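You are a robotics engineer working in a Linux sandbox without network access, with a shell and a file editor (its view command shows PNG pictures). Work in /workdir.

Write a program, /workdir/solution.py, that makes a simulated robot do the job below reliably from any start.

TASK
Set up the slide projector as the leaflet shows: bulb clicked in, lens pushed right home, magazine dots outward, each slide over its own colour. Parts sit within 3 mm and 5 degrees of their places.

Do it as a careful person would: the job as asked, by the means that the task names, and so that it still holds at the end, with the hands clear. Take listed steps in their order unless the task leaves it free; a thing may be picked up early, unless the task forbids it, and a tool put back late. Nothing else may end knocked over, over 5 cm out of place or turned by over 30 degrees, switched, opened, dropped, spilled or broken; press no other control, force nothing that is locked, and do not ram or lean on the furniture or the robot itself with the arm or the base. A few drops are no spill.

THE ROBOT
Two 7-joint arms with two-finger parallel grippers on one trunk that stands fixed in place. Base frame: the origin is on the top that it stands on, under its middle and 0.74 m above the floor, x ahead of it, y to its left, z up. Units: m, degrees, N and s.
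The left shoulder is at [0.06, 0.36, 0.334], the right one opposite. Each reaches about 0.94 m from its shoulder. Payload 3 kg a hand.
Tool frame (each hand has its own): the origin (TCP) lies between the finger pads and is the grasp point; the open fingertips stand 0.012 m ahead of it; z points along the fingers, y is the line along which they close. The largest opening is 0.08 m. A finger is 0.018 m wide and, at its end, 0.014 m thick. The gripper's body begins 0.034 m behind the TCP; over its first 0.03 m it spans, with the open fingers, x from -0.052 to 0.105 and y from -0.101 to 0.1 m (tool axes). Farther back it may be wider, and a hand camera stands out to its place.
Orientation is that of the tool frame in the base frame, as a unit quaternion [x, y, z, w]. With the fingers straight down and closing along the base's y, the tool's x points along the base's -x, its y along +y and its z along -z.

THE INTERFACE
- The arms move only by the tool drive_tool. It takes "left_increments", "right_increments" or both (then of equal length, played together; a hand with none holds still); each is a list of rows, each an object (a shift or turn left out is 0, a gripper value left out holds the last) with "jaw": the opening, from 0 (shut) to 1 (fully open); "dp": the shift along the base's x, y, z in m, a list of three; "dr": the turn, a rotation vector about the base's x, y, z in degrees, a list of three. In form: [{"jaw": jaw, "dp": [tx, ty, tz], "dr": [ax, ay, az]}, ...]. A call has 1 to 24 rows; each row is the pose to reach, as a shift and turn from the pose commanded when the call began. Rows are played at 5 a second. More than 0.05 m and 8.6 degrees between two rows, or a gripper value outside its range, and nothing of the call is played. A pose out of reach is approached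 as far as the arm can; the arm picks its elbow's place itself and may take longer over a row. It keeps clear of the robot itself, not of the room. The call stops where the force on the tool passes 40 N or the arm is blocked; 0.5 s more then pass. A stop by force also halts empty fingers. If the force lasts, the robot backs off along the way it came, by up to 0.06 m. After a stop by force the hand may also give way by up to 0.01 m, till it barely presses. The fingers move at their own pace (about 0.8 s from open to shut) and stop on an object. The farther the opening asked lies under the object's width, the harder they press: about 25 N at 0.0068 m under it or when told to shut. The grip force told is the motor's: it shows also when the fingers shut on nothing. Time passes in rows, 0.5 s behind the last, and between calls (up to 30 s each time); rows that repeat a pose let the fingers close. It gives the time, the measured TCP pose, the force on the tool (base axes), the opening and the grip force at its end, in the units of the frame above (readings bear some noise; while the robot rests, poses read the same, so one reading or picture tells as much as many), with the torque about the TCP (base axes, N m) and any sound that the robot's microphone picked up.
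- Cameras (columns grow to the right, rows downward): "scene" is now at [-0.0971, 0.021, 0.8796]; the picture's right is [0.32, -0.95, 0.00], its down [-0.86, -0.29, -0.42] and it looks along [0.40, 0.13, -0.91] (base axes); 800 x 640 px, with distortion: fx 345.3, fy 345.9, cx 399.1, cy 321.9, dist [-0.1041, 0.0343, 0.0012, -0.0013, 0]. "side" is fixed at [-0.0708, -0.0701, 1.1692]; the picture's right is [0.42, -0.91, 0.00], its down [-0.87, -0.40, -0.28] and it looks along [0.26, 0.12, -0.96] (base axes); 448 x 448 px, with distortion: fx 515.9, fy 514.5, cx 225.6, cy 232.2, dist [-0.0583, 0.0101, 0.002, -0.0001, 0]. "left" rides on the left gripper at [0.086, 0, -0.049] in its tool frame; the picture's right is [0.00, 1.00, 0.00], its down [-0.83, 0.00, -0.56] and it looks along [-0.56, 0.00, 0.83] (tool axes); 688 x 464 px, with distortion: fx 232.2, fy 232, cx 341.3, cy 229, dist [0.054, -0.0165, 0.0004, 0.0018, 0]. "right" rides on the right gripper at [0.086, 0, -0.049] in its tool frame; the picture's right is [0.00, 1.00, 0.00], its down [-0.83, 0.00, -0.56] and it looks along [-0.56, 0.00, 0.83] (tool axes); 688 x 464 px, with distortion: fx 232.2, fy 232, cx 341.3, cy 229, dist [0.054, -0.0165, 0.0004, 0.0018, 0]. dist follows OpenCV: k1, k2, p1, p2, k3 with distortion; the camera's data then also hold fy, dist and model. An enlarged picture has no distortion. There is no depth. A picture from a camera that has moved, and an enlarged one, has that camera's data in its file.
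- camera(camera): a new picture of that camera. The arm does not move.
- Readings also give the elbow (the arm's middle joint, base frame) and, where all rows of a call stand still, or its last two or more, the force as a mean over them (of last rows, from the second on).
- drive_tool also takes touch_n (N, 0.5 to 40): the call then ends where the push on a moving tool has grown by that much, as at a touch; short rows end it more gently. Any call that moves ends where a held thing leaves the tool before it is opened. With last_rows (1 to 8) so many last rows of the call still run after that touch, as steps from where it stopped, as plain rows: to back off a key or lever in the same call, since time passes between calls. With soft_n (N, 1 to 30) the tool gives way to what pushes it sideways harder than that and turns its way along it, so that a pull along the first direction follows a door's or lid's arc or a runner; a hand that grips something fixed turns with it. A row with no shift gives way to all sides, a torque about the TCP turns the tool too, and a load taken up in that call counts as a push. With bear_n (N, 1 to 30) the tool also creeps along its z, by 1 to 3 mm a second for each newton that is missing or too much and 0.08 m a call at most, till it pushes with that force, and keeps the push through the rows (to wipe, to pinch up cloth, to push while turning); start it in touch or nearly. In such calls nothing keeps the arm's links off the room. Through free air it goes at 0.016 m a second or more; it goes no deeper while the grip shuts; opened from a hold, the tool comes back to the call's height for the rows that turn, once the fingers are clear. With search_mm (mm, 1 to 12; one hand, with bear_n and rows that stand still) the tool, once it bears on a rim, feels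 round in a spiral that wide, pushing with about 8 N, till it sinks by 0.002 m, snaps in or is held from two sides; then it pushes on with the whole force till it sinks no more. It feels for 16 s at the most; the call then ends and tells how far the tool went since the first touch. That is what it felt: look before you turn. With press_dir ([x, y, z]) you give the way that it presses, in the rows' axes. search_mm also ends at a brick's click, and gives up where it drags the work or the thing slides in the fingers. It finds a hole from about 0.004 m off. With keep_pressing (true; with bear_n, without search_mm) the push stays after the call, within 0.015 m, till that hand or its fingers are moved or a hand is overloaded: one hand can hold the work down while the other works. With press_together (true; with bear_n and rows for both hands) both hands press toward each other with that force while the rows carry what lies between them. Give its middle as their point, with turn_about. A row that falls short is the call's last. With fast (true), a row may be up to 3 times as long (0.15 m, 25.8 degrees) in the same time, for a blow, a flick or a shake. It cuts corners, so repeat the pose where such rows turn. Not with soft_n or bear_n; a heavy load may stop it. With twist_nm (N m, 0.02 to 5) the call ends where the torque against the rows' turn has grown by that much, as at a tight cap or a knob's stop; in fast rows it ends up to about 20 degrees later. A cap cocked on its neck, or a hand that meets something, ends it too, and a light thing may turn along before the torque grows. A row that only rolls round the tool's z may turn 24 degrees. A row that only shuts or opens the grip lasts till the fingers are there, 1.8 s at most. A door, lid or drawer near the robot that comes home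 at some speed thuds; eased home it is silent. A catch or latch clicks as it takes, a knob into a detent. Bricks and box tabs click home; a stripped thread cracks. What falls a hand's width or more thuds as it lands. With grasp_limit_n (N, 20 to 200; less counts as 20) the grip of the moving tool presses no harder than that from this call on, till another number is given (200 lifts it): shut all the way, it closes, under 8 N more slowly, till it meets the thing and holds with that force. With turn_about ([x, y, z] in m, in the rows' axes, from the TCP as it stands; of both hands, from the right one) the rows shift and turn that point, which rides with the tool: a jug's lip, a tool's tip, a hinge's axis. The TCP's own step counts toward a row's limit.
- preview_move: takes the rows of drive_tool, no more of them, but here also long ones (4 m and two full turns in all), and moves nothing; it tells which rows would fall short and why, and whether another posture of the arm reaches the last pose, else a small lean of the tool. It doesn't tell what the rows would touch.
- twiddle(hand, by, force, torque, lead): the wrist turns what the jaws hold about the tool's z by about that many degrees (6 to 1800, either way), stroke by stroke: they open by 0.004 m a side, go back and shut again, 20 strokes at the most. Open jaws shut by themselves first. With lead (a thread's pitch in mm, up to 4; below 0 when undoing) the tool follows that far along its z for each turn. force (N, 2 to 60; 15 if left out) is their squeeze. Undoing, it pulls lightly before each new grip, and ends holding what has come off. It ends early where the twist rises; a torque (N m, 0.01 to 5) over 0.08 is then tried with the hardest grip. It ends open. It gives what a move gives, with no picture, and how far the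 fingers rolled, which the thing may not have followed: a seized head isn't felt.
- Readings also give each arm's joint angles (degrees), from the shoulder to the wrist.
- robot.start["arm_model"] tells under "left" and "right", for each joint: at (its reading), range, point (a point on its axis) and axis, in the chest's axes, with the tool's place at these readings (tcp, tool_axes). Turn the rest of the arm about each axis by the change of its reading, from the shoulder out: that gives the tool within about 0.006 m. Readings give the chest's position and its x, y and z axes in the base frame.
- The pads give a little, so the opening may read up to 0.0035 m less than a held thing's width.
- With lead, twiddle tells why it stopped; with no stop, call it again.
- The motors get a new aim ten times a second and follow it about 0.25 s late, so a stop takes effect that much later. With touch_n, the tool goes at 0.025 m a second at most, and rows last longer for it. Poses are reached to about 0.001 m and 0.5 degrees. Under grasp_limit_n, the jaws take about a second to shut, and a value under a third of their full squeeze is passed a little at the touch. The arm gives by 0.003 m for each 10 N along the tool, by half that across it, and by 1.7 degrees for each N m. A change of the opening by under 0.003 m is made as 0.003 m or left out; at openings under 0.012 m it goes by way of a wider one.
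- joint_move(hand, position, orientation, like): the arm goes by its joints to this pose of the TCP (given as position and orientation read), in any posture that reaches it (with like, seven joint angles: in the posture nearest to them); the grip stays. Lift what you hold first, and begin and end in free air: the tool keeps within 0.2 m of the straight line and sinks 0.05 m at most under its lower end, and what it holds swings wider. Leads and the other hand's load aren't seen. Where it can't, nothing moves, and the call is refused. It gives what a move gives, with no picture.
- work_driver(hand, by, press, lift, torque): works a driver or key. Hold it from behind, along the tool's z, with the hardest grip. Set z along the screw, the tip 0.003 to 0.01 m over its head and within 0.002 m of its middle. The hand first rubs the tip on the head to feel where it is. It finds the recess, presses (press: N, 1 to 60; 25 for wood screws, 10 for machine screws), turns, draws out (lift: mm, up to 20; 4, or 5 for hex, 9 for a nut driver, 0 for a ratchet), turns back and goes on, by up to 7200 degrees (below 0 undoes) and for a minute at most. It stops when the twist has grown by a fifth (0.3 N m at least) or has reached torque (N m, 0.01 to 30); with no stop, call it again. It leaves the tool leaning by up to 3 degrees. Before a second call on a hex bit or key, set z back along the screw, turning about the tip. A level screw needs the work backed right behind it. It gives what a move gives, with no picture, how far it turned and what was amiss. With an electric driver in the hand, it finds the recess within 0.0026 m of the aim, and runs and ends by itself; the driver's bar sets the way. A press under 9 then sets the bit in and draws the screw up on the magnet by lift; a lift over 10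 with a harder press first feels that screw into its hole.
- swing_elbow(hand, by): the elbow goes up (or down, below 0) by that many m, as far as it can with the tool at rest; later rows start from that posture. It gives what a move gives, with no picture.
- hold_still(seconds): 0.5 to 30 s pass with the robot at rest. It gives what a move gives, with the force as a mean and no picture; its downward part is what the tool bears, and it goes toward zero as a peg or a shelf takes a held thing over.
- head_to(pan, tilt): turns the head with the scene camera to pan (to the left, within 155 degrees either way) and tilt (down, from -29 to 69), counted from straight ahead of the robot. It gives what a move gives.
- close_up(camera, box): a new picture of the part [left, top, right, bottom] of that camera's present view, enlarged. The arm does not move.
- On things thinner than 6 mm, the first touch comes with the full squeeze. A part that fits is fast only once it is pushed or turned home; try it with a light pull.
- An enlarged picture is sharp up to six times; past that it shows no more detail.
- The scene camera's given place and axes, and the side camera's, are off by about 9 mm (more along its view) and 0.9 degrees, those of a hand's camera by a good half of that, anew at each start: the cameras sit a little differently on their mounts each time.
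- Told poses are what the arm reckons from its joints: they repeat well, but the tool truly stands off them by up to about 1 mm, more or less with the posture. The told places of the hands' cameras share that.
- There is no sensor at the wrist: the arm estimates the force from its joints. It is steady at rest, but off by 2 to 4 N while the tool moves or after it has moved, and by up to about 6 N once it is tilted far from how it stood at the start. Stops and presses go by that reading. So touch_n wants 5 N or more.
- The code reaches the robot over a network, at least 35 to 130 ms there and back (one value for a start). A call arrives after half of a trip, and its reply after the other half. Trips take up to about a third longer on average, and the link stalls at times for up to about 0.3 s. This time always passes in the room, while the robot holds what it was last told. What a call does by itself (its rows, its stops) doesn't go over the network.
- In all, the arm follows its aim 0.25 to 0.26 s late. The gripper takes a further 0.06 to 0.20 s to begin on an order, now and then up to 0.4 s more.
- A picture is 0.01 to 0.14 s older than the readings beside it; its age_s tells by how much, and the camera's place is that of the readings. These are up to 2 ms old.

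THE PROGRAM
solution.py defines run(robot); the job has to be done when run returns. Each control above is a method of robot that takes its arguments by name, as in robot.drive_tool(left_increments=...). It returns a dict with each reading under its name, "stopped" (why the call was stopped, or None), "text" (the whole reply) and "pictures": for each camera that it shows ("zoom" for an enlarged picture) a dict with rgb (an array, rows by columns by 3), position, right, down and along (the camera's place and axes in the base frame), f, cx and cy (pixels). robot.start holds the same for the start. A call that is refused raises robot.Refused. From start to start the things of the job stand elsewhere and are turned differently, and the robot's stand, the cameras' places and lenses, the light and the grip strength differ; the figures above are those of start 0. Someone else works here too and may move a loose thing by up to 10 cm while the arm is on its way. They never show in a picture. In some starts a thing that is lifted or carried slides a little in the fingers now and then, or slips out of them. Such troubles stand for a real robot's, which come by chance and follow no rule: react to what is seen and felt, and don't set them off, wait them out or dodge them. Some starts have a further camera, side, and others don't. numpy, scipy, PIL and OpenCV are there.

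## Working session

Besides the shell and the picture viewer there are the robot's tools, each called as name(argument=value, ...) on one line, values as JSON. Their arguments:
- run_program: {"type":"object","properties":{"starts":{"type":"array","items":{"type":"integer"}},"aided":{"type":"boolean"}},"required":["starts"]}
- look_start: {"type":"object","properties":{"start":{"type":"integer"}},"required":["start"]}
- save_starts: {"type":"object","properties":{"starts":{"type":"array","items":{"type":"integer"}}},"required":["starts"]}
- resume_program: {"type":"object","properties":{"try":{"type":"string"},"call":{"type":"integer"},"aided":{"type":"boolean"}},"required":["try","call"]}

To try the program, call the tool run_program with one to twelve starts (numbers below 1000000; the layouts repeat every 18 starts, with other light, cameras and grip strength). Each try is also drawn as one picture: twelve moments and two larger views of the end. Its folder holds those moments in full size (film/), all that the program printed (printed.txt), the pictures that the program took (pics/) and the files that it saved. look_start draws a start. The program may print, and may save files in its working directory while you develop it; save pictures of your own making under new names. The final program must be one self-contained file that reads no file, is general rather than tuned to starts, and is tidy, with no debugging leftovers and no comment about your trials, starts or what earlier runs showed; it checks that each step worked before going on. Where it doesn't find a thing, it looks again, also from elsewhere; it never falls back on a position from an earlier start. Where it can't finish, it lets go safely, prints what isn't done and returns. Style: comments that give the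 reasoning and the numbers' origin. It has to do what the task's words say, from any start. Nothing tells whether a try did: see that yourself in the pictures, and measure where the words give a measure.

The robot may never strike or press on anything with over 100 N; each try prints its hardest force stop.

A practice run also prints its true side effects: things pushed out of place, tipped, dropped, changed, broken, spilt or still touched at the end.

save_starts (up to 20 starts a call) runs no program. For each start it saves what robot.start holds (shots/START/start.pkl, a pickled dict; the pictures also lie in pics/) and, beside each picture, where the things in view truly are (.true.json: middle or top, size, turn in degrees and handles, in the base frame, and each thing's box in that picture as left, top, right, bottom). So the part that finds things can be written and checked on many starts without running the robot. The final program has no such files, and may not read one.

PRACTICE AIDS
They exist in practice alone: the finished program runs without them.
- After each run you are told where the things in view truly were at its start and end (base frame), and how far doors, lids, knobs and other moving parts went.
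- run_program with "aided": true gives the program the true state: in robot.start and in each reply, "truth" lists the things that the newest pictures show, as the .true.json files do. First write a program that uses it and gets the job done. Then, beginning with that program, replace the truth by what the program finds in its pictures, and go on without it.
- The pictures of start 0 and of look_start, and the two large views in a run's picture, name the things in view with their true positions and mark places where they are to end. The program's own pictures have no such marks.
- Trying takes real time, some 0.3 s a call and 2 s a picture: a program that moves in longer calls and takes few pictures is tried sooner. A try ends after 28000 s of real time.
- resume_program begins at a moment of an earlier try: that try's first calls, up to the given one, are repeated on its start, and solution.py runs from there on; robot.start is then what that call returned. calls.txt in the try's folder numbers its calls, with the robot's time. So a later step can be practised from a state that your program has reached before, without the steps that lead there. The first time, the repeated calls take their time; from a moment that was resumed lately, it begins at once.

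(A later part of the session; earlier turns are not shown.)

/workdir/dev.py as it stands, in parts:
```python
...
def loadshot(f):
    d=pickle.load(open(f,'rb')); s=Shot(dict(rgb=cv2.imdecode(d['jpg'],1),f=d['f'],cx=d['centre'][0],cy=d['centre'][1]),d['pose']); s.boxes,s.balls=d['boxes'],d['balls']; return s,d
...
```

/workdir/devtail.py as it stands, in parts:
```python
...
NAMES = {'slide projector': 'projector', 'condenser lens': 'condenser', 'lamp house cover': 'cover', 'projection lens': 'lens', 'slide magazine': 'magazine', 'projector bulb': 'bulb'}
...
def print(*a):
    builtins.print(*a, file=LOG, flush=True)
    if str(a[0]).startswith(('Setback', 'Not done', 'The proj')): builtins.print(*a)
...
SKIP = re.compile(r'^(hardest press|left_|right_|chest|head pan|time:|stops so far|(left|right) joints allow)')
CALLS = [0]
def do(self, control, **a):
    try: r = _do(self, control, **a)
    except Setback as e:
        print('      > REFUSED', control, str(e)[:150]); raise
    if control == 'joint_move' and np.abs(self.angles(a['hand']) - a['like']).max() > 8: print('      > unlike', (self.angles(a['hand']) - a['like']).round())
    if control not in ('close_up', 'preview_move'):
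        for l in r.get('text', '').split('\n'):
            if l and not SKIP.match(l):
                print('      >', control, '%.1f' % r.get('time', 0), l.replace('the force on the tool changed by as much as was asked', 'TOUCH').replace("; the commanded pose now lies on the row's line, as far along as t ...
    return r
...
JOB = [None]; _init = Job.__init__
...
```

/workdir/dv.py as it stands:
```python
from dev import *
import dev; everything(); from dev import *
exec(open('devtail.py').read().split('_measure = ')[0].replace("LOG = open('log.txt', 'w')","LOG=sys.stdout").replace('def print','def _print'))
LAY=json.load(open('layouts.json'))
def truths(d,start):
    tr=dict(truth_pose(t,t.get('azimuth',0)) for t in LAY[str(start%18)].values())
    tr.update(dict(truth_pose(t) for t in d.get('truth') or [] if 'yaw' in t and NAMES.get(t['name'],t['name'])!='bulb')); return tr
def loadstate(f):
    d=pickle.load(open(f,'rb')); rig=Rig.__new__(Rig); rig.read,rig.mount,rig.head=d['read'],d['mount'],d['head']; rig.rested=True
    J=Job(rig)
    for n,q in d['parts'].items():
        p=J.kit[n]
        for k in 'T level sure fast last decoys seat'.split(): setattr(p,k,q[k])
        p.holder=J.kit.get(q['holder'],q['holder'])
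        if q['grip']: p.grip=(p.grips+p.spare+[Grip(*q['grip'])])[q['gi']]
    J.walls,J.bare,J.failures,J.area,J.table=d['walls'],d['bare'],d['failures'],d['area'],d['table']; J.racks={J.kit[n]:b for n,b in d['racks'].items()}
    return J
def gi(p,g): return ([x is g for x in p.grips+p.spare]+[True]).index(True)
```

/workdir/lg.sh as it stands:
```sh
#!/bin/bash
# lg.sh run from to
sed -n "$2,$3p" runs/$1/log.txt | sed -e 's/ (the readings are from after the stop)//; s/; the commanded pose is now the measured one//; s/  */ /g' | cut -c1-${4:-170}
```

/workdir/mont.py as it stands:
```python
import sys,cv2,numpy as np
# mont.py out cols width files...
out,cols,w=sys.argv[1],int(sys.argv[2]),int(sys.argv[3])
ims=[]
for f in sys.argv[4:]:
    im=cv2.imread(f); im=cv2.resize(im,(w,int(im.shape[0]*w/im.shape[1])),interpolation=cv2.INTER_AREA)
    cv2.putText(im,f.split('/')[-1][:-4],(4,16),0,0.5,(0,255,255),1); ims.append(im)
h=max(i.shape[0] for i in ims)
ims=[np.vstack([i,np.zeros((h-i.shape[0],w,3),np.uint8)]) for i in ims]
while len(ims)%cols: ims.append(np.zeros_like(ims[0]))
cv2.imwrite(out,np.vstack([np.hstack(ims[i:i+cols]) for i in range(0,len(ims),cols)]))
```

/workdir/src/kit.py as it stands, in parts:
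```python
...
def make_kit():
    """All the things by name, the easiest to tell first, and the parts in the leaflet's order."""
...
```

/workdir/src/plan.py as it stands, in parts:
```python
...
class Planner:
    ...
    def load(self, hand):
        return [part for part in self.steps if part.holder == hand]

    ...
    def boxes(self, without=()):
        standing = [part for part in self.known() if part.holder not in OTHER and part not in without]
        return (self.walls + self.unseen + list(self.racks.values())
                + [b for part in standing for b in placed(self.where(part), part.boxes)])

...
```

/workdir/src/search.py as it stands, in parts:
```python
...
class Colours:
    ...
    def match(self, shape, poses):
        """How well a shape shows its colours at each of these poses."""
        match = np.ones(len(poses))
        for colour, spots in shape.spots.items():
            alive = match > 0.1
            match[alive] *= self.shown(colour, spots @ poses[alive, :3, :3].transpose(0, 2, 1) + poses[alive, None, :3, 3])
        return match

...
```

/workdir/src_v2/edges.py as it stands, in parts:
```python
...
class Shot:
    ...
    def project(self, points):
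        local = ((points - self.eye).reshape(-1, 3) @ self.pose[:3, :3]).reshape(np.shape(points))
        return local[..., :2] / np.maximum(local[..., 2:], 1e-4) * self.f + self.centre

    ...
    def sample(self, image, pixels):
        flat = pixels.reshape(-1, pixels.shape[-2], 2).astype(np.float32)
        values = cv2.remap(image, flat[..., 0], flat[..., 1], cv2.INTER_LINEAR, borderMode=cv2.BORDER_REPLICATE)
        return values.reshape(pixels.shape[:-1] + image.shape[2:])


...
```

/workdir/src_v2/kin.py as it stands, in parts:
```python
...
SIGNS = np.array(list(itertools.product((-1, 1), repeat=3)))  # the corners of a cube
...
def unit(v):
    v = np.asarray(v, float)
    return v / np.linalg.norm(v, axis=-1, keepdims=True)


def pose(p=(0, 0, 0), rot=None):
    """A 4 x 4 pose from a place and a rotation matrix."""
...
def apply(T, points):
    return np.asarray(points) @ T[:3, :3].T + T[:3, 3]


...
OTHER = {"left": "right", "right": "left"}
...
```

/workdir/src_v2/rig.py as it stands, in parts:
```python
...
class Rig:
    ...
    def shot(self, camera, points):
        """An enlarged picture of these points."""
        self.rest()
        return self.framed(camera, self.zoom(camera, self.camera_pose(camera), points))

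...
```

```bash
cd /workdir && n=$(grep -n Setback runs/033_start75/log.txt | head -1 | cut -d: -f1); ./lg.sh 033_start75 $((n-10)) $((n+75)) 180 | grep -v "overview\|survey\|recover"
```

```text
== install condenser t 118 real 133
 plan_pick -> condenser 13.6 left grip w10 c4.0 visit 6.2 [ 55. 5. -72. 161. 17. 66. 1.]
 > unlike [-9. -0. 9. -0. 0. -0. -0.]
 f015_condenser refine found 0.75 share 0.87 moved [-0.5 -0.2 -0.1] [-0.1 0. -0.4] vs truth [-0.5 -0.4 -0.1]
 f016_heat_filter refine found 0.81 share 0.63 moved [2.2 1.2 0.4] [-0. 0.1 -0.3] vs truth [ 0.4 -0.5 0.4]
 grasp -> width 9.4
 put_in condenser visit 2.7 [ 35. 19. -7. 118. 10. 90. 5.] t 141 real 142
 > REFUSED joint_move joint_move was refused: it found no way there; nothing moved
 f017_projector check_home found 0.70 share 0.80 moved [-0.6 -0.9 0.6] [-0. 0.2 0.1] vs truth [-0.2 -0.1 1. ]
 f018_condenser end False at 3.2 max 0.29 found 0.00 share 0.00 moved [ 0. -0. 0.] [0. 0. 0.] vs truth [-0.5 0.2 0.5]
Setback: the condenser seems to have slipped.
== install condenser t 162 real 159
 show_side condenser t 162 real 159
 f019_condenser climb10 w0.669 found 0.84 share 0.84 moved [ 0.6 0.5 -0.4] [-0. 0.2 0.2] vs truth [-0. -0.3 0.6]
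 put_in condenser visit 6.9 [ 35. 19. -7. 119. 10. 90. 6.] t 177 real 170
 > unlike [ 10. 0. -10. -0. 0. 1. -0.]
 f020_projector check_home found 0.70 share 0.79 moved [-0. -0.1 -0.1] [-0. 0. -0.] vs truth [-0.3 -0.2 0.9]
 f021_condenser end False at 3.2 max 0.29 found 0.00 share 0.00 moved [ 0. -0. 0.] [0. 0. 0.] vs truth [-0.1 -0. 1.2]
Setback: the condenser seems to have slipped.
== install condenser t 203 real 192
 show_side condenser t 203 real 192
 f022_condenser climb10 w0.658 found 0.82 share 0.85 moved [ 0.1 0.3 -0. ] [-0. 0. 0.1] vs truth [-0.7 -0.2 0.7]
 put_in condenser visit 10.9 [ 35. 19. -7. 119. 10. 90. 6.] t 218 real 205
 > unlike [ 10. 0. -10. 0. 0. 0. -0.]
 f023_projector check_home found 0.71 share 0.80 moved [0. 0. 0.] [ 0. -0. 0.] vs truth [-0.2 -0.2 1. ]
 f024_condenser end False at 3.8 max 0.25 found 0.00 share 0.00 moved [-0. -0. 0.] [0. 0. 0.] vs truth [0.5 0.4 0.5]
Setback: the condenser seems to have slipped.
== install condenser t 245 real 229
 show_side condenser t 245 real 229
 f025_condenser climb10 w0.667 found 0.83 share 0.85 moved [ 0.1 0.2 -0.3] [0. 0. 0.2] vs truth [-0.2 0.4 0.3]
 put_in condenser visit 14.9 [ 35. 19. -7. 119. 10. 90. 6.] t 262 real 242
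 > unlike [ 10. 0. -10. -0. 1. 0. -0.]
 f026_projector check_home found 0.69 share 0.79 moved [ 0.3 -0.1 0.1] [-0. -0. 0.1] vs truth [ 0. -0.3 1.1]
 f027_condenser end False at 3.2 max 0.29 found 0.00 share 0.00 moved [ 0. -0. -0.] [0. 0. 0.] vs truth [-0.1 0.5 1. ]
Setback: the condenser seems to have slipped.
== install condenser t 290 real 264
 show_side condenser t 290 real 264
 f028_condenser climb10 w0.656 found 0.82 share 0.85 moved [-0. -0.1 -0.1] [0. 0.1 0.2] vs truth [-0. -0.5 0.2]
 put_in condenser visit 18.8 [ 35. 19. -7. 119. 10. 90. 6.] t 306 real 277
 > unlike [ 9. 0. -10. 0. 0. 0. -0.]
 f029_projector check_home found 0.69 share 0.80 moved [-0.1 -0.1 -0.1] [ 0. 0. -0.] vs truth [-0. -0.4 1. ]
 f030_condenser end False at 3.8 max 0.25 found 0.00 share 0.00 moved [-0. 0. -0.] [0. 0. 0.] vs truth [-0.5 -0. 1.3]
Setback: the condenser seems to have slipped.
== install condenser t 333 real 304
 show_side condenser t 333 real 304
 f031_condenser climb10 w0.656 found 0.82 share 0.85 moved [-0.2 0.6 0.5] [-0.1 0.1 0.1] vs truth [-0.1 -0.1 0.3]
 put_in condenser visit 22.7 [ 35. 19. -7. 119. 10. 90. 6.] t 351 real 318
 > unlike [ 10. 0. -10. -0. 0. 0. -0.]
 f032_projector check_home found 0.71 share 0.80 moved [-0. 0.2 0. ] [-0. -0. -0.1] vs truth [-0.1 -0.2 1. ]
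 f033_condenser end True at -5.0 max 0.25 found 0.00 share 0.00 moved [-0. -0. 0.] [0. 0. 0.] vs truth [-0.7 0.3 0.8]
 f034_projector check_home found 0.60 share 0.52 moved [ 0.1 0. -0.4] [ 0. -0. 0.1] vs truth [ 0. -0.2 0.6]
 > drive_tool 376.2 stopped in row 8 (left hand): TOUCH
 push_home -> True off [ 0.1 -0.2 0.1] force [1.0, 2.8, 1.7]
 f035_projector check_home found 0.68 share 0.63 moved [ 0.1 -0. 0.3] [-0. -0. -0.1] vs truth [ 0.2 -0.2 0.9]
 inspect condenser t 381 real 340
 f036_condenser refine found 0.78 share 0.80 moved [-0.3 -0.6 -0.4] [-0.3 -0.1 -0.4] vs truth [-0.1 -0.4 0.4]
== install heat filter t 392 real 346
 plan_pick -> heat filter 7.51 right grip w52 c0.6 visit 2.3 [ 52. 34. 24. 114. 35. 19. 95.]
 f037_heat_filter refine found 0.92 share 0.62 moved [-0.7 0.7 -0.1] [ 0. -0. -0.5] vs truth [-0.3 0.1 0.2]
 grasp -> width 51.5
 f038_heat_filter check_hold found 0.81 share 0.79 moved [-0.3 -0. -0.1] [-0.1 0.3 0.1] vs truth [ 0.3 -0.2 -0.1]
 put_in heat filter visit 5.1 [ 9. 20. 41. 140. -27. -2. -181.] t 409 real 355
 > REFUSED joint_move joint_move was refused: it found no way there; nothing moved
 f039_heat_filter check_hold found 0.76 share 0.79 moved [-0.4 -0. -0. ] [-0. 0.4 0.1] vs truth [-0.5 -0.6 -0.7]
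 f040_projector check_home found 0.60 share 0.72 moved [ 0. 0.4 -0.9] [ 0.1 -0. 0. ] vs truth [ 0.2 0.2 -0. ]
 f041_heat_filter check_hold found 0.83 share 0.79 moved [-0.4 -0. -0. ] [-0.1 0.6 0.1] vs truth [ 0.3 -0.8 -0.6]
```

```bash
cd /workdir && python3 mont.py a 3 560 runs/033_start75/f018_condenser.jpg runs/033_start75/f024_condenser.jpg runs/033_start75/f033_condenser.jpg; ./lg.sh 033_start54 18 36 170;  ./lg.sh 033_start75 118 136 170
```

```text
 > drive_tool 72.7 stopped in row 7 (left hand): TOUCH
 f005_bulb refine found 0.73 share 1.00 moved [ 0.2 -0.6 1. ] [ 0.2 -0.1 -0. ] vs truth [0.2 1.4 1. ]
 plan_pick -> bulb 11.3 left grip w28 c3.1 visit 2.2 [ 20. 26. -37. 137. -37. 9. 92.]
 f006_bulb refine found 0.76 share 1.00 moved [ 0.2 -0.4 -0.5] [ 0.2 -0.1 -0.1] vs truth [0.4 0.9 0.5]
 grasp -> width 27.1
 f007_bulb check_hold found 0.82 share 1.00 moved [-1.5 -0.1 1.5] [-0. -0.9 -0.1] vs truth [0.5 2.1 0.3]
 put_in bulb visit 6.0 [ 66. 4. 19. 157. -17. 83. -4.] t 96 real 104
 f008_bulb check_hold found 0.72 share 1.00 moved [-1.4 -0. 1.4] [-0. -0.8 -0.1] vs truth [ 0.1 -0. -1.2]
 f009_projector check_home found 0.60 share 0.42 moved [-0.2 0.8 -0.3] [ 0.1 -0. 0.1] vs truth [0.2 0.4 0.3]
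 f010_bulb check_hold found 0.57 share 1.00 moved [-0.6 -0. 1.1] [-0. -0.6 -0.1] vs truth [ 0.2 0.4 -0.5]
 f011_projector check_home found 0.57 share 0.37 moved [ 0.1 0. -0.1] [ 0. -0. 0.1] vs truth [0.3 0.4 0.2]
 > drive_tool 112.0 stopped in row 6 (left hand): TOUCH
 > drive_tool 114.4 heard: snap
 > drive_tool 114.4 stopped in row 9 (left hand): TOUCH
 push_home -> True off [ 0.2 -0.2 0.8] force [0.1, -0.2, 0.5]
 f012_projector check_home found 0.63 share 0.52 moved [-0.1 -0.1 0. ] [ 0. 0. -0.1] vs truth [0.2 0.3 0.2]
 f013_bulb put_in found 0.62 share 0.94 moved [-0.1 -0.4 1.1] [-0.4 0. 0. ] vs truth [ 0.1 -0.7 0.7]
== install condenser t 120 real 122
 plan_pick -> condenser inf None None None
 f039_heat_filter check_hold found 0.76 share 0.79 moved [-0.4 -0. -0. ] [-0. 0.4 0.1] vs truth [-0.5 -0.6 -0.7]
 f040_projector check_home found 0.60 share 0.72 moved [ 0. 0.4 -0.9] [ 0.1 -0. 0. ] vs truth [ 0.2 0.2 -0. ]
 f041_heat_filter check_hold found 0.83 share 0.79 moved [-0.4 -0. -0. ] [-0.1 0.6 0.1] vs truth [ 0.3 -0.8 -0.6]
 f042_projector check_home found 0.64 share 0.52 moved [ 0.1 -0.2 0.1] [-0. 0. -0.] vs truth [0.3 0. 0.1]
 > drive_tool 438.6 stopped in row 9 (right hand): TOUCH
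 push_home -> True off [ 0.4 -0.6 0.1] force [-0.3, -0.6, 2.7]
 f043_projector check_home found 0.73 share 0.69 moved [-0.1 0.3 0.1] [ 0. -0. -0.] vs truth [0.2 0.4 0.2]
 f044_heat_filter put_in found 0.88 share 1.00 moved [-1.1 -1.7 0.3] [-4. 1.1 0.2] vs truth [-0.4 -1.6 0.5]
== install cover t 443 real 384
 plan_pick -> cover 3.49 left grip w14 c0.6 visit 1.5 [-14. -7. 21. 153. -16. 43. -45.]
 f045_cover refine found 0.94 share 1.00 moved [3.7 2.2 0.4] [-0.4 -0.1 -0.2] vs truth [-0.7 -0.3 -0. ]
Setback: the fingers missed the cover.
 recover t 467 real 393
 survey t 468 real 394
 overview -> True
 f046_cover confirm found 0.12 share 1.00 moved [1.3 0.5 0.1] [ 0.1 -0.1 -4.6] vs truth [ 54.6 -15.8 0.1]
 f047_cover climb5 w0.208 found 0.72 share 1.00 moved [ 1.1 0.4 -0.9] [ 0.3 -0.1 0.6] vs truth [-2.9 -1.3 -0.9]
 survey -> leaflet [637 78 0]; projector [331 110 0] d0; cover [383 380 -1] d3; magazine [ 457 -324 0] d10; lens [ 363 -119 18] d10; red slide [ 205 -175 29] d5; blue sli
== install cover t 474 real 407Traceback (most recent call last):
  File "/workdir/mont.py", line 11, in <module>
    cv2.imwrite(out,np.vstack([np.hstack(ims[i:i+cols]) for i in range(0,len(ims),cols)]))
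    ~~~~~~~~~~~^^^^^^^^^^^^^^^^^^^^^^^^^^^^^^^^^^^^^^^^^^^^^^^^^^^^^^^^^^^^^^^^^^^^^^^^^^^
cv2.error: OpenCV(4.12.0) /io/opencv/modules/imgcodecs/src/loadsave.cpp:1051: error: (-2:Unspecified error) could not find a writer for the specified extension in function 'imwrite_'
```

View /workdir/v/a.png

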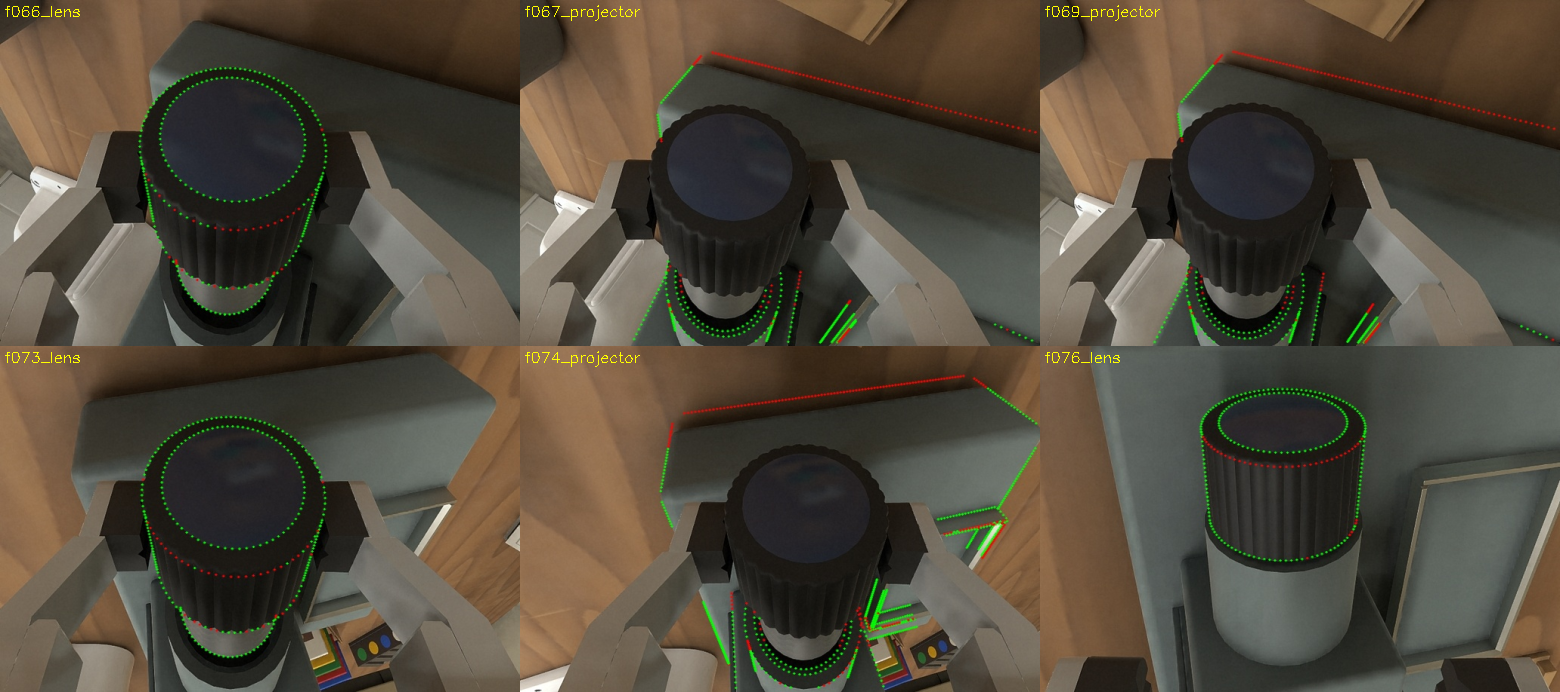

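```bash
cd /workdir && python3 mont.py v/a.png 3 520 runs/033_start75/f018_condenser.jpg runs/033_start75/f024_condenser.jpg runs/033_start75/f033_condenser.jpg; python3 - <<'E'
s=open('devtail.py').read()
s=s.replace("""    if control == 'joint_move' and np.abs""","""    for t in r.get('truth') or []:
        n = NAMES.get(t['name'], t['name']); c = np.array(t.get('centre', [0, 0, 0])); p = JOB[0].kit.get(n) if JOB[0] else None
        if p is not None and p.holder in OTHER: SEEN.pop(n, None); continue
        if n in SEEN and np.linalg.norm(SEEN[n][0] - c) > 0.003: print('      ! TRULY MOVED', n, ((c - SEEN[n][0]) * 1000).round(), 'between', SEEN[n][1], r.get('time'), control)
        SEEN[n] = c, r.get('time')
    if control == 'joint_move' and np.abs""").replace("CALLS = [0]","SEEN = {}")
open('devtail.py','w').write(s)
E
ls runs/033_start54/ runs/033_start54/film | head -60 | tr '\n' ' '; awk '$2>118 && $2<188' runs/033_start54/calls.txt | tr '\n' ';'
```

```text
runs/033_start54/: calls.txt f001_lamp_block.jpg f001_lamp_block.pkl f002_projector.jpg f002_projector.pkl f003_bulb.jpg f003_bulb.pkl f004_bulb.jpg f004_bulb.pkl f005_bulb.jpg f005_bulb.pkl f006_bulb.jpg f006_bulb.pkl f007_bulb.jpg f007_bulb.pkl f008_bulb.jpg f008_bulb.pkl f009_projector.jpg f009_projector.pkl f010_bulb.jpg f010_bulb.pkl f011_projector.jpg f011_projector.pkl f012_projector.jpg f012_projector.pkl f013_bulb.jpg f013_bulb.pkl f014_cover.jpg f014_cover.pkl f015_cover.jpg f015_cover.pkl f016_cover.jpg f016_cover.pkl f017_condenser.jpg f017_condenser.pkl f018_condenser.jpg f018_condenser.pkl f019_heat_filter.jpg f019_heat_filter.pkl f020_projector.jpg f020_projector.pkl f021_projector.jpg f021_projector.pkl f022_projector.jpg f022_projector.pkl f023_projector.jpg f023_projector.pkl f024_condenser.jpg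 f024_condenser.pkl f025_projector.jpg f025_projector.pkl f026_condenser.jpg f026_condenser.pkl f027_projector.jpg f027_projector.pkl f028_projector.jpg f028_projector.pkl f029_condenser.jpg f029_condenser.pkl 75 118.5 s drive_tool;76 119.7 s hold_still;77 119.7 s close_up;78 120.4 s close_up;79 123.8 s drive_tool;80 126.1 s joint_move;81 127.1 s joint_move;82 127.1 s preview_move;83 128.3 s hold_still;84 128.3 s close_up;85 129.4 s drive_tool;86 132.4 s drive_tool;87 133.7 s drive_tool;88 135.9 s drive_tool;89 137.0 s hold_still;90 137.1 s close_up;91 140.7 s joint_move;92 142.7 s joint_move;93 144.4 s joint_move;94 146.3 s joint_move;95 146.3 s preview_move;96 149.5 s drive_tool;97 151.8 s drive_tool;98 152.9 s drive_tool;99 154.9 s drive_tool;100 156.0 s hold_still;101 156.1 s close_up;102 158.8 s joint_move;103 160.7 s joint_move;104 162.6 s joint_move;105 164.3 s joint_move;106 166.6 s joint_move;107 166.6 s preview_move;108 167.8 s hold_still;109 167.8 s close_up;110 169.9 s joint_move;111 169.9 s preview_move;112 171.1 s hold_still;113 171.1 s close_up;114 171.6 s close_up;115 172.8 s drive_tool;116 176.0 s drive_tool;117 177.3 s drive_tool;118 179.5 s drive_tool;119 180.7 s hold_still;120 181.8 s joint_move;121 184.2 s joint_move;122 185.5 s joint_move;123 185.5 s preview_move;124 186.7 s hold_still;125 186.7 s close_up;
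```

View /workdir/v/a.png

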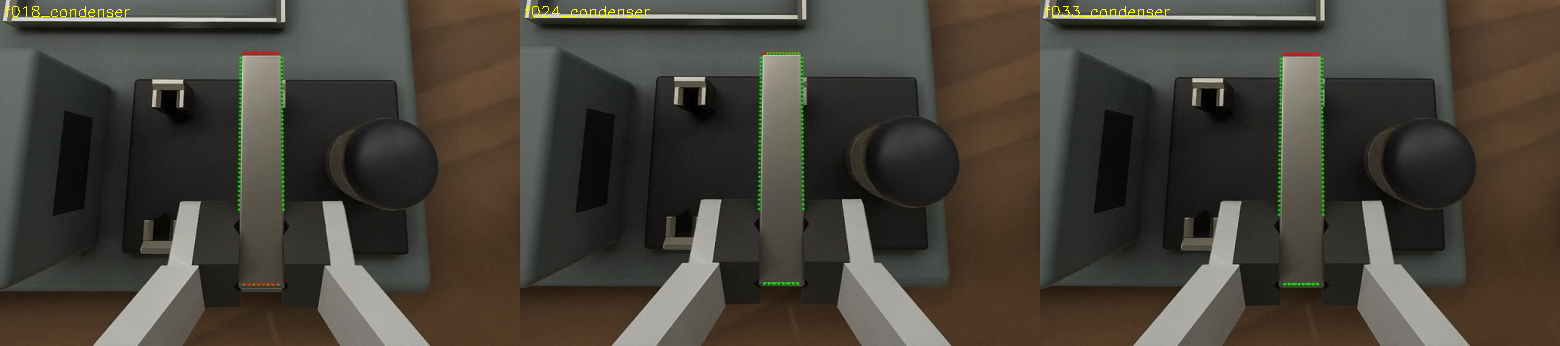

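```bash
cd /workdir && cat > t50.py <<'E'
from dv import *
import glob,re
kit,_=make_kit(); rows=[]
for log in sorted(glob.glob('runs/0[23]*/log.txt')):
    for l in open(log):
        m=re.match(r'\s*(f\d+_\S+) end (True|False) at (\S+) max (\S+).*vs truth \[(.*)\]',l)
        if not m: continue
        f=log[:-7]+m[1]+'.pkl'
        try: shot,d=loadshot(f)
        except Exception as e: continue
        plate=kit[d['part']]; T=d['T']
        tips = apply(T, SIGNS * plate.boxes[0][1] * [0, 1, 1]); tip = tips[np.argmin(shot.project(tips)[:, 1])]
        beyond = unit(np.cross(shot.pose[:3, 0], tip - shot.eye)); along = np.arange(-0.007, 0.006, 0.0002)
        shown = shot.sample(shot.channels, shot.project(tip + along[:, None] * beyond))
        rows.append(dict(f=f,ok=m[2],at=float(m[3]),mx=float(m[4]),tr=np.array(m[5].split(),float),shown=shown,along=along,name=plate.name))
pickle.dump(rows,open('ends.pkl','wb')); print(len(rows))
E
OMP_NUM_THREADS=1 python3 t50.py; cat > t51.py <<'E'
import pickle,numpy as np
np.set_printoptions(precision=2,suppress=True,linewidth=200)
rows=pickle.load(open('ends.pkl','rb'))
for r in rows:
    s=r['shown'][10:55]; a=r['along'][10:55]*1000
    step=np.linalg.norm((s[4:]-s[:-4])*[0.4,1,1],axis=1); pos=a[2:-2]
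    first=np.argmax(step>min(0.2,0.55*step.max())); k=first+np.argmax(step[first:first+5])
    err=np.linalg.norm(r['tr'])
    if r['ok']=='False' or abs(pos[k]+0.2)>1.2 or err>2 or step[k]<0.25:
        print(r['f'][5:],r['ok'],'at',r['at'],'mx',r['mx'],'err %.1f'%err,'| new %.1f step %.2f max %.2f'%(pos[k],step[k],step.max()))
E
python3 t51.py
```

```text
212
028_start0/f049_condenser.pkl True at 0.6 mx 0.33 err 1.1 | new 0.4 step 0.23 max 0.23
028_start0/f055_heat_filter.pkl True at -0.8 mx 0.49 err 0.5 | new -1.2 step 0.24 max 0.24
028_start2/f018_condenser.pkl True at -0.2 mx 0.62 err 0.8 | new -0.6 step 0.23 max 0.23
028_start6/f102_red_slide.pkl False at 2.4 mx 1.46 err 3.9 | new 2.6 step 0.97 max 0.97
028_start6/f106_red_slide.pkl False at -5.0 mx 0.05 err 5.7 | new -4.6 step 0.06 max 0.06
028_start6/f115_green_slide.pkl False at 2.2 mx 0.93 err 4.3 | new 2.6 step 0.54 max 0.54
028_start6/f155_green_slide.pkl False at 1.8 mx 0.66 err 5.5 | new 1.8 step 0.22 max 0.23
028_start6/f160_green_slide.pkl True at 1.2 mx 1.03 err 7.4 | new 1.4 step 0.51 max 0.55
028_start6/f162_green_slide.pkl True at 1.0 mx 0.99 err 7.3 | new 1.4 step 0.47 max 0.47
028_start7/f059_white_slide.pkl True at 0.6 mx 0.37 err 1.0 | new 0.4 step 0.24 max 0.24
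028_start7/f079_blue_slide.pkl False at -5.0 mx 0.02 err 1.2 | new -4.2 step 0.03 max 0.04
029_start10/f019_heat_filter.pkl True at -0.8 mx 0.46 err 2.3 | new -1.0 step 0.28 max 0.28
029_start11/f020_condenser.pkl False at 2.4 mx 0.29 err 0.4 | new -0.0 step 0.26 max 0.36
029_start11/f023_condenser.pkl True at 2.0 mx 0.3 err 0.6 | new -0.6 step 0.24 max 0.35
029_start2/f018_condenser.pkl True at -0.0 mx 0.62 err 0.8 | new -0.6 step 0.24 max 0.24
029_start2/f063_white_slide.pkl True at -0.6 mx 0.71 err 2.0 | new -0.6 step 0.55 max 0.55
029_start2/f086_blue_slide.pkl True at 2.2 mx 0.53 err 3.7 | new 2.4 step 0.19 max 0.19
029_start2/f096_red_slide.pkl False at -1.8 mx 1.53 err 2.0 | new -1.6 step 0.64 max 0.83
029_start7/f081_blue_slide.pkl True at -5.0 mx 0.03 err 0.8 | new -4.6 step 0.03 max 0.05
029_start8/f086_green_slide.pkl False at -1.6 mx 0.82 err 1.8 | new -1.4 step 0.55 max 0.55
029_start9/f071_red_slide.pkl True at 0.8 mx 1.58 err 2.5 | new 1.0 step 0.84 max 0.96
029_start9/f078_green_slide.pkl False at 1.4 mx 0.8 err 5.2 | new 1.6 step 0.32 max 0.32
030_start12/f074_white_slide.pkl True at 1.2 mx 0.73 err 1.3 | new 1.4 step 0.62 max 0.62
030_start13/f147_white_slide.pkl False at -4.0 mx 0.61 err 4.0 | new -4.2 step 0.58 max 0.58
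030_start15/f083_blue_slide.pkl False at 2.0 mx 0.97 err 4.6 | new 2.2 step 0.43 max 0.46
030_start16/f098_yellow_slide.pkl False at -1.8 mx 2.16 err 1.5 | new -1.4 step 1.15 max 1.16
030_start16/f107_green_slide.pkl False at 2.6 mx 0.45 err 8.8 | new 1.2 step 0.10 max 0.14
030_start16/f126_white_slide.pkl True at -1.2 mx 0.73 err 3.0 | new -1.2 step 0.60 max 0.60
030_start16/f128_white_slide.pkl True at -1.2 mx 0.71 err 3.3 | new -1.2 step 0.59 max 0.59
031_start0/f021_condenser.pkl True at -0.0 mx 0.34 err 0.1 | new -0.2 step 0.24 max 0.24
031_start13/f090_white_slide.pkl False at -4.2 mx 0.57 err 4.4 | new -4.2 step 0.58 max 0.58
031_start17/f087_white_slide.pkl False at 3.2 mx 0.67 err 5.4 | new 3.2 step 0.51 max 0.51
031_start3/f062_yellow_slide.pkl False at -1.6 mx 1.99 err 1.8 | new -1.2 step 0.94 max 1.14
031_start3/f086_red_slide.pkl False at -4.0 mx 1.33 err 4.0 | new -3.8 step 0.93 max 0.93
032_start1/f068_white_slide.pkl True at 0.6 mx 0.33 err 0.9 | new 0.4 step 0.22 max 0.22
032_start1/f088_green_slide.pkl True at -1.4 mx 0.67 err 1.9 | new -1.6 step 0.32 max 0.35
032_start13/f062_white_slide.pkl False at -3.4 mx 0.72 err 3.8 | new -3.4 step 0.58 max 0.58
032_start5/f074_blue_slide.pkl True at -1.4 mx 0.85 err 1.7 | new -1.4 step 0.36 max 0.36
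032_start5/f076_blue_slide.pkl True at -1.4 mx 0.75 err 1.3 | new -1.4 step 0.41 max 0.41
032_start6/f020_heat_filter.pkl True at -0.4 mx 0.47 err 0.7 | new -0.4 step 0.24 max 0.24
032_start6/f059_white_slide.pkl False at -1.8 mx 0.72 err 1.8 | new -2.0 step 0.60 max 0.60
033_start107/f088_green_slide.pkl False at -1.6 mx 0.68 err 2.8 | new -1.6 step 0.42 max 0.42
033_start57/f069_white_slide.pkl False at -1.6 mx 0.37 err 3.3 | new -1.6 step 0.22 max 0.22
033_start57/f087_red_slide.pkl False at -3.8 mx 1.55 err 3.4 | new -3.6 step 0.69 max 1.01
033_start57/f092_red_slide.pkl True at -2.0 mx 1.49 err 5.5 | new -1.6 step 0.74 max 0.94
033_start57/f094_red_slide.pkl True at -2.0 mx 1.49 err 6.0 | new -1.8 step 0.51 max 0.83
033_start6/f022_heat_filter.pkl True at -0.2 mx 0.48 err 0.5 | new -0.2 step 0.24 max 0.24
033_start6/f069_green_slide.pkl False at 2.8 mx 0.97 err 4.3 | new 3.0 step 0.60 max 0.60
033_start75/f018_condenser.pkl False at 3.2 mx 0.29 err 0.7 | new -0.8 step 0.19 max 0.19
033_start75/f021_condenser.pkl False at 3.2 mx 0.29 err 1.2 | new -1.0 step 0.21 max 0.21
033_start75/f024_condenser.pkl False at 3.8 mx 0.25 err 0.8 | new -0.6 step 0.22 max 0.22
033_start75/f027_condenser.pkl False at 3.2 mx 0.29 err 1.1 | new -1.0 step 0.20 max 0.20
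033_start75/f030_condenser.pkl False at 3.8 mx 0.25 err 1.4 | new -0.8 step 0.21 max 0.21
033_start75/f033_condenser.pkl True at -5.0 mx 0.25 err 1.1 | new -1.0 step 0.22 max 0.22
```

```bash
cd /workdir && ./lg.sh 033_start107 6 22 170; echo ...; ./lg.sh 033_start107 84 116 170 | grep -v "overview\|recover\|survey t"; echo; ./lg.sh 033_start57 218 335 170 | grep -v "overview\|recover\|survey t"
```

```text
 survey -> leaflet [601 -51 0]; projector [299 9 0] d1; cover [502 288 1] d1; magazine [ 462 -397 0] d1; lens [ 368 -179 24] d2; red slide [ 224 -320 29] d2; blue slide [
== install bulb t 12 real 42
 inspect projector t 12 real 42
 f001_projector refine found 0.66 share 1.00 moved [-0.1 0.7 -0.3] [-0.1 0.1 -0.3] vs truth [-0.7 0.5 0.2]
 plan_pick -> bulb 15.3 left grip w28 c3.7 visit 9.8 [ 32. -53. 113. 159. 35. 65. -54.]
Setback: the left arm finds no way.
 recover t 38 real 69
 survey t 45 real 70
 overview -> True
 f002_condenser confirm found 0.45 share 0.63 moved [0.2 1.1 0.1] [-0.1 -0. 5.1] vs truth [ 0.7 2.8 -0. ]
 f003_condenser climb5 w0.288 found 0.45 share 0.63 moved [-0.6 -1. -0.1] [-0. -0. 0.4] vs truth [ 0.9 1.6 -0.1]
 f004_condenser climb12 w0.096 found 0.47 share 1.00 moved [-4.2 12.1 10. ] [ 20.7 81.7 154.9] vs truth [ 3.8 3.5 -3. ]
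 survey -> leaflet [601 -51 0]; projector [299 9 0] d1; cover [502 288 1] d1; magazine [ 462 -397 0] d1; lens [ 368 -179 24] d2; red slide [ 224 -320 29] d2; blue slide [
== install bulb t 50 real 88
 plan_pick -> bulb 16.4 right grip w57 c3.0 visit 2.4 [ 36. 31. 45. 132. -41. 20. -8.]
 f005_bulb refine found 0.77 share 1.00 moved [ 1.6 -1.3 0.4] [ 0. -0. 1.6] vs truth [ 0.9 -0.3 0.5]
 grasp -> width 55.9
...
 f039_cover put_in found 0.80 share 0.89 moved [-0.3 -0.2 -0.8] [ 0. -0. 0.3] vs truth [-0.2 0.1 -0.8]
== install lens t 277 real 239
 inspect lens t 277 real 239
 f040_lens refine found 0.70 share 1.00 moved [0.5 1.9 0.9] [ 4.7 -0.3 3. ] vs truth [-0.2 0.6 1.8]
 plan_pick -> lens 3.51 left grip w46 c0.1 visit 1.2 [ 56. 47. 7. 81. -4. 71. -32.]
 f041_lens refine found 0.75 share 1.00 moved [ 0. -0.1 -1.2] [ 0.5 -0. -0.2] vs truth [-0.1 0.5 0.6]
 > drive_tool 304.6 stopped in row 13 (left hand): TOUCH
Setback: something is in the way of the fingers at the lens.
 survey -> leaflet [601 -51 0]; projector [300 9 0] d0; magazine [ 462 -397 0] d1; lens [ 369 -177 24] d1; red slide [ 224 -320 29] d2; blue slide [ 203 -349 29] d2; yell
== install lens t 314 real 261
 inspect lens t 314 real 261
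 f042_lens refine found 0.70 share 1.00 moved [ 0.2 -0.2 0.6] [-0.3 0. 0.2] vs truth [0.1 0.3 1.2]
 plan_pick -> lens 11.1 right grip w46 c0.0 visit 8.9 [ 8. 9. 14. 147. 10. 46. -72.]
 f043_lens refine found 0.74 share 1.00 moved [ 0.4 -0.7 -0.4] [ 0.5 -0. 0.2] vs truth [ 0.4 -0.5 0.9]
 > drive_tool 338.8 stopped in row 11 (right hand): TOUCH
Setback: something is in the way of the fingers at the lens.
 survey -> leaflet [601 -51 0]; projector [300 9 0] d0; magazine [ 462 -397 0] d1; lens [ 369 -178 24] d1; red slide [ 224 -320 29] d2; blue slide [ 203 -349 29] d2; yell
== install lens t 347 real 285
 inspect lens t 347 real 285
 f044_lens refine found 0.72 share 1.00 moved [-0.5 1. 0.1] [-0.2 0. -0.2] vs truth [-0.1 0.5 1. ]
 plan_pick -> lens 14.5 left grip w46 c0.0 visit 11.3 [ 55. 31. 9. 114. -31. 32. -186.]
 f045_lens refine found 0.77 share 1.00 moved [-0. -1.4 -0.1] [-0.1 0. -0.3] vs truth [-0.1 -0.9 0.9]
 f046_white_slide refine found 0.89 share 0.61 moved [-0.4 0.3 0.4] [ 0. 0.2 -0. ] vs truth [-0.4 -0.5 0.3]
 grasp -> width 44.9
 f047_lens check_hold found 0.77 share 1.00 moved [-0.1 0. 0.6] [-0. -0.1 -0. ] vs truth [-0.4 -1.4 0.3]
 put_in lens visit 4.2 [ 20. 13. 58. 140. -20. 58. 89.] t 388 real 306
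 > unlike [ 13. 1. -13. -0. -1. 0. 0.]

 inspect red slide t 775 real 618
 f097_red_slide refine found 0.83 share 0.60 moved [-1.3 -0.1 -0. ] [-1. 0.1 -0.1] vs truth [-0.9 -0.4 0.4]
 plan_pick -> blue slide 16.3 left grip w50 c6.0 visit 1.0 [ 65. 24. 12. 120. -8. 37. -38.]
== install blue slide t 780 real 622
 plan_pick -> blue slide 16.3 left grip w50 c6.0 visit 1.0 [ 65. 24. 12. 120. -8. 37. -38.]
 f098_blue_slide refine found 0.84 share 0.65 moved [ 0.2 0.3 -0.2] [ 0.1 -0. 0.2] vs truth [-0.6 0.7 -0.1]
 grasp -> width 49.3
 > drive_tool 795.1 stopped in row 8 (left hand): the held thing left the tool
Setback: the left hand didn't get there: stopped in row 8 (left hand): the held thing left the tool.
 f099_blue_slide climb5 w0.227 found 0.86 share 0.60 moved [ 0.2 0.5 -0. ] [-0. 0. 1.2] vs truth [ 0.6 -0.7 -8. ]
 f100_blue_slide climb12 w0.275 found 0.73 share 1.00 moved [ 2.6 -1.4 -3.1] [40.5 73.5 -3.9] vs truth [ 3. -2.6 -11.1]
 survey -> leaflet [637 78 0]; projector [331 111 0] d1; blue slide [ 185 -207 29] d8; lamp block [271 460 -1] d1
 plan_pick -> blue slide 16.5 left grip w50 c6.0 visit 1.2 [ 62. 24. 16. 121. -11. 36. -34.]
== install blue slide t 801 real 642
 inspect blue slide t 801 real 642
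 f101_blue_slide refine found 0.54 share 1.00 moved [ 8.3 0.2 -1.2] [-9. 8.3 -1.6] vs truth [ 9. -0.5 -9.2]
 f102_blue_slide climb4 w0.650 found 0.65 share 1.00 moved [3.2 0.9 0.7] [-5.7 4.5 -0. ] vs truth [12.1 0.4 -8.5]
 plan_pick -> blue slide 10.1 left grip w3 c2.0 visit 2.1 [ 59. 27. 8. 116. 31. 44. 10.]
 f103_blue_slide refine found 0.61 share 1.00 moved [-7.8 1.5 -5.8] [-0.8 -1.6 0.7] vs truth [ 4.4 1.9 -14.3]
 f104_blue_slide climb4 w0.638 found 0.64 share 1.00 moved [-0.7 -1.3 -0.4] [-0.2 0.2 -0.2] vs truth [ 3.6 0.6 -14.6]
 plan_pick -> blue slide 11.6 left grip w3 c2.0 visit 3.9 [ 77. 27. -10. 118. 42. 44. 3.]
 f105_blue_slide refine found 0.62 share 1.00 moved [-2.8 -0.1 -0.9] [-0.1 -0.3 -0.3] vs truth [ 1.6 1.9 -15.2]
 f106_blue_slide climb4 w0.613 found 0.61 share 1.00 moved [-0. -0. -0.] [ 0. 0. -0.] vs truth [ 1.5 1.9 -15.3]
 > drive_tool 842.0 stopped in row 10 (left hand): TOUCH
Setback: something is in the way of the fingers at the blue slide.
 f107_blue_slide confirm found 0.31 share 1.00 moved [ 6.6 -1.3 0.1] [ 0. -0. -0.8] vs truth [ 8.2 0.6 -15.1]
 f108_blue_slide climb5 w0.216 found 0.84 share 0.60 moved [ 0.5 0.1 -0. ] [ -0. -0. -179.2] vs truth [ 0.6 -0.8 -8. ]
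 f109_blue_slide climb12 w0.260 found 0.79 share 1.00 moved [-2.3 1.8 1.4] [-37.1 -65. 0. ] vs truth [-2.2 0.9 -6.6]
 survey -> leaflet [637 78 0]; projector [331 111 0] d1; blue slide [ 185 -207 29] d8; lamp block [271 460 -1] d1
 plan_pick -> blue slide 16.5 left grip w50 c6.0 visit 1.2 [ 62. 24. 15. 121. -10. 36. -34.]
== install blue slide t 850 real 680
 inspect blue slide t 850 real 680
 f110_blue_slide refine found 0.52 share 1.00 moved [ 7.2 -2. 0.8] [-3.9 4.5 -1.9] vs truth [ 7.7 -2.7 -7.3]
 f111_blue_slide climb4 w0.525 found 0.52 share 1.00 moved [-0. 0.1 -0.1] [-0.1 0.2 -0. ] vs truth [ 7.7 -2.7 -7.3]
 plan_pick -> blue slide inf None None None
 clear_way blue slide t 866 real 687
Setback: no hand has room to take the blue slide.
 survey -> leaflet [637 78 0]; projector [331 111 0] d1; blue slide [ 192 -209 30] d11; lamp block [271 460 -1] d1
 plan_pick -> blue slide inf None None None
== install blue slide t 873 real 694
 inspect blue slide t 873 real 694
 f112_blue_slide refine found 0.51 share 1.00 moved [ 4. -1.5 -4.3] [ 7.3 1.2 -4.3] vs truth [ 11.8 -4.3 -11.5]
 f113_blue_slide climb4 w0.579 found 0.58 share 1.00 moved [-1.4 0.8 0.8] [1.4 1.6 0.5] vs truth [ 10.4 -3.4 -10.7]
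 plan_pick -> blue slide inf None None None
 clear_way blue slide t 886 real 700
Setback: no hand has room to take the blue slide.
 survey -> leaflet [637 78 0]; projector [331 111 0] d1; blue slide [ 196 -210 25] d17; lamp block [271 460 -1] d1
 plan_pick -> blue slide inf None None None
== install blue slide t 895 real 709
 inspect blue slide t 895 real 709
 f114_blue_slide refine found 0.51 share 1.00 moved [-1.9 -2.9 0.1] [-7.8 0.4 4. ] vs truth [ 9.8 -7.2 -11.5]
 f115_blue_slide climb4 w0.530 found 0.53 share 1.00 moved [0.1 0.1 1.7] [ 1.1 -0.2 -0.6] vs truth [ 9.9 -7. -9.8]
 plan_pick -> blue slide 13.1 left grip w50 c6.1 visit 1.2 [ 63. 30. 16. 110. -15. 50. -34.]
 f116_blue_slide refine found 0.50 share 1.00 moved [-3.1 6.2 6.3] [-7.3 -5. 2.8] vs truth [ 6.7 -1. -5.2]
 f117_blue_slide climb4 w0.564 found 0.56 share 1.00 moved [ 0.8 -0.2 1.9] [ 1.6 0.2 -0.3] vs truth [ 7.5 -1.3 -3.3]
 f118_blue_slide climb5 w0.036 found 0.43 share 0.62 moved [ 3.9 -3.4 -0.1] [ 0. 0. -0.3] vs truth [ 2.5 -5.2 -8.1]
 f119_blue_slide climb12 w0.499 found 0.87 share 1.00 moved [ 1.7 -24.2 7.1] [ 54.9 -50.3 102.1] vs truth [ -4.5 -19. -13.4]
 f120_blue_slide refine found 0.74 share 1.00 moved [-0. -0.4 -0.4] [-0.1 -0.5 0.5] vs truth [ -4.5 -19.4 -13.8]
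 plan_pick -> blue slide 18.7 left grip w3 c2.0 visit 4.5 [ 41. 26. 31. 128. 41. 21. 9.]
 f121_blue_slide refine found 0.54 share 1.00 moved [ 0.3 -0.7 0.3] [-0.1 0.3 -0.1] vs truth [ -4.2 -20.1 -13.5]
 f122_blue_slide climb4 w0.543 found 0.54 share 1.00 moved [ 0. -0. -0.] [-0. 0. 0.] vs truth [ -4.1 -20.1 -13.5]
Setback: the fingers missed the blue slide.
 survey -> leaflet [637 78 0]; projector [331 111 0] d1; blue slide [ 180 -226 24] d18; lamp block [271 460 -1] d1
 plan_pick -> blue slide 22.7 left grip w3 c2.0 visit 8.5 [ 52. 24. 19. 126. 50. 25. 3.]
== install blue slide t 955 real 747
 inspect blue slide t 955 real 747
 f123_blue_slide refine found 0.40 share 1.00 moved [1.3 3.7 2.6] [ 5.6 5.2 -5.4] vs truth [ 1.1 -8.4 -10.9]
 f124_blue_slide climb4 w0.406 found 0.41 share 1.00 moved [ 0.3 -0.2 0.5] [ 0.2 -0. -0.2] vs truth [ 1.4 -8.6 -10.3]
 f125_blue_slide climb5 w0.183 found 0.64 share 0.63 moved [ 0.5 -1. 0.2] [-0. 0. 0.3] vs truth [-5.1 5.8 -7.8]
 f126_blue_slide climb12 w0.105 found 0.63 share 1.00 moved [-15.6 12.5 -0.4] [ 7.3 -10.7 -1.1] vs truth [-21.2 19.4 -8.4]
 f127_blue_slide refine found 0.52 share 1.00 moved [ 1.8 -1.9 -4.1] [-3.6 3.2 -0.4] vs truth [ -3.3 3.9 -12. ]
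 f128_blue_slide climb4 w0.520 found 0.52 share 1.00 moved [-0. 0. -0.1] [-0. 0. 0.] vs truth [ -3.4 3.9 -12. ]
 plan_pick -> blue slide inf None None None
 clear_way blue slide t 964 real 759
Setback: no hand has room to take the blue slide.
 survey -> leaflet [637 78 0]; projector [331 111 0] d1; blue slide [ 177 -210 25] d13; lamp block [271 460 -1] d1
 plan_pick -> blue slide inf None None None
== install blue slide t 975 real 765
 inspect blue slide t 975 real 765
 f129_blue_slide refine found 0.34 share 1.00 moved [ 5.6 0.6 -3.2] [ 2.9 5.5 -0.9] vs truth [ 2.3 4.5 -15.2]
 f130_blue_slide climb4 w0.381 found 0.38 share 1.00 moved [ 4.2 -2.6 1.1] [3.9 6. 2. ] vs truth [ 6.4 1.9 -14.1]
 f131_blue_slide climb5 w0.079 found 0.54 share 0.60 moved [ 4. -2. 0.] [0. 0. 0.1] vs truth [ 8.1 0.5 -8. ]
 f132_blue_slide climb12 w0.074 found 0.49 share 1.00 moved [ 3.1 12.8 31.4] [109.6 49.1 -71.1] vs truth [-10.5 18.7 -4.1]
 f133_blue_slide refine found 0.50 share 1.00 moved [ 5.3 -3. 0.8] [2.5 3.7 1.3] vs truth [13.5 -2.5 -7.1]
 f134_blue_slide climb4 w0.542 found 0.54 share 1.00 moved [ 0.4 0.2 -0.8] [-0.7 -1.6 -0.4] vs truth [13.9 -2.4 -7.9]
 plan_pick -> blue slide 15.1 left grip w3 c2.0 visit 6.5 [ 55. 36. 19. 100. -0. 58. 43.]
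 f135_blue_slide refine found 0.84 share 1.00 moved [-8.6 1.2 1.2] [-2.7 -2. 6.7] vs truth [ 4.9 -1.3 -6. ]
 plan_pick -> blue slide 13.9 left grip w3 c2.0 visit 6.2 [ 57. 31. 16. 108. 4. 50. 47.]
 f136_blue_slide refine found 0.76 share 1.00 moved [-0.6 0.2 0. ] [-0. -0.2 -0.2] vs truth [ 4.3 -1.2 -5.9]
 grasp -> width 2.2
 show_side blue slide t 1026 real 796
 f137_blue_slide climb10 w0.475 found 0.59 share 0.90 moved [-2.3 -0.4 4. ] [-0. 18.6 -0.1] vs truth [-0.2 0.1 -0.1]
 put_in blue slide visit 11.3 [ 97. -38. -62. 166. -57. 43. 68.] t 1037 real 808
 f138_magazine check_home found 0.70 share 0.66 moved [ 0.2 -0.3 -0.4] [-0. -0. -0.1] vs truth [-0.1 -0.5 0. ]
 f139_blue_slide end True at -0.4 max 1.25 found 0.00 share 0.00 moved [ 0. 0. -0.] [0. 0. 0.] vs truth [-0.5 0.4 -0.4]
 f140_magazine check_home found 0.51 share 0.62 moved [0.4 0.1 0.2] [-0. -0. 0.] vs truth [ 0.2 -0.3 0.2]
 > drive_tool 1064.9 stopped in row 8 (left hand): TOUCH
 push_home -> True off [-0.2 0.6 0.1] force [0.8, 1.7, 0.0]
 f141_magazine check_home found 0.66 share 0.66 moved [-0.1 -0.4 -0.3] [-0. 0. -0.] vs truth [ 0.1 0.3 -0. ]
 inspect blue slide t 1069 real 830
```

```bash
cd /workdir && python3 mont.py v/a.png 4 420 runs/033_start57/f{101,102,105,110,119,121,123,135}_blue_slide.jpg runs/033_start107/f0{41,43,45}_lens.jpg runs/033_start107/f040_lens.jpg
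```

```text
(no output)
```

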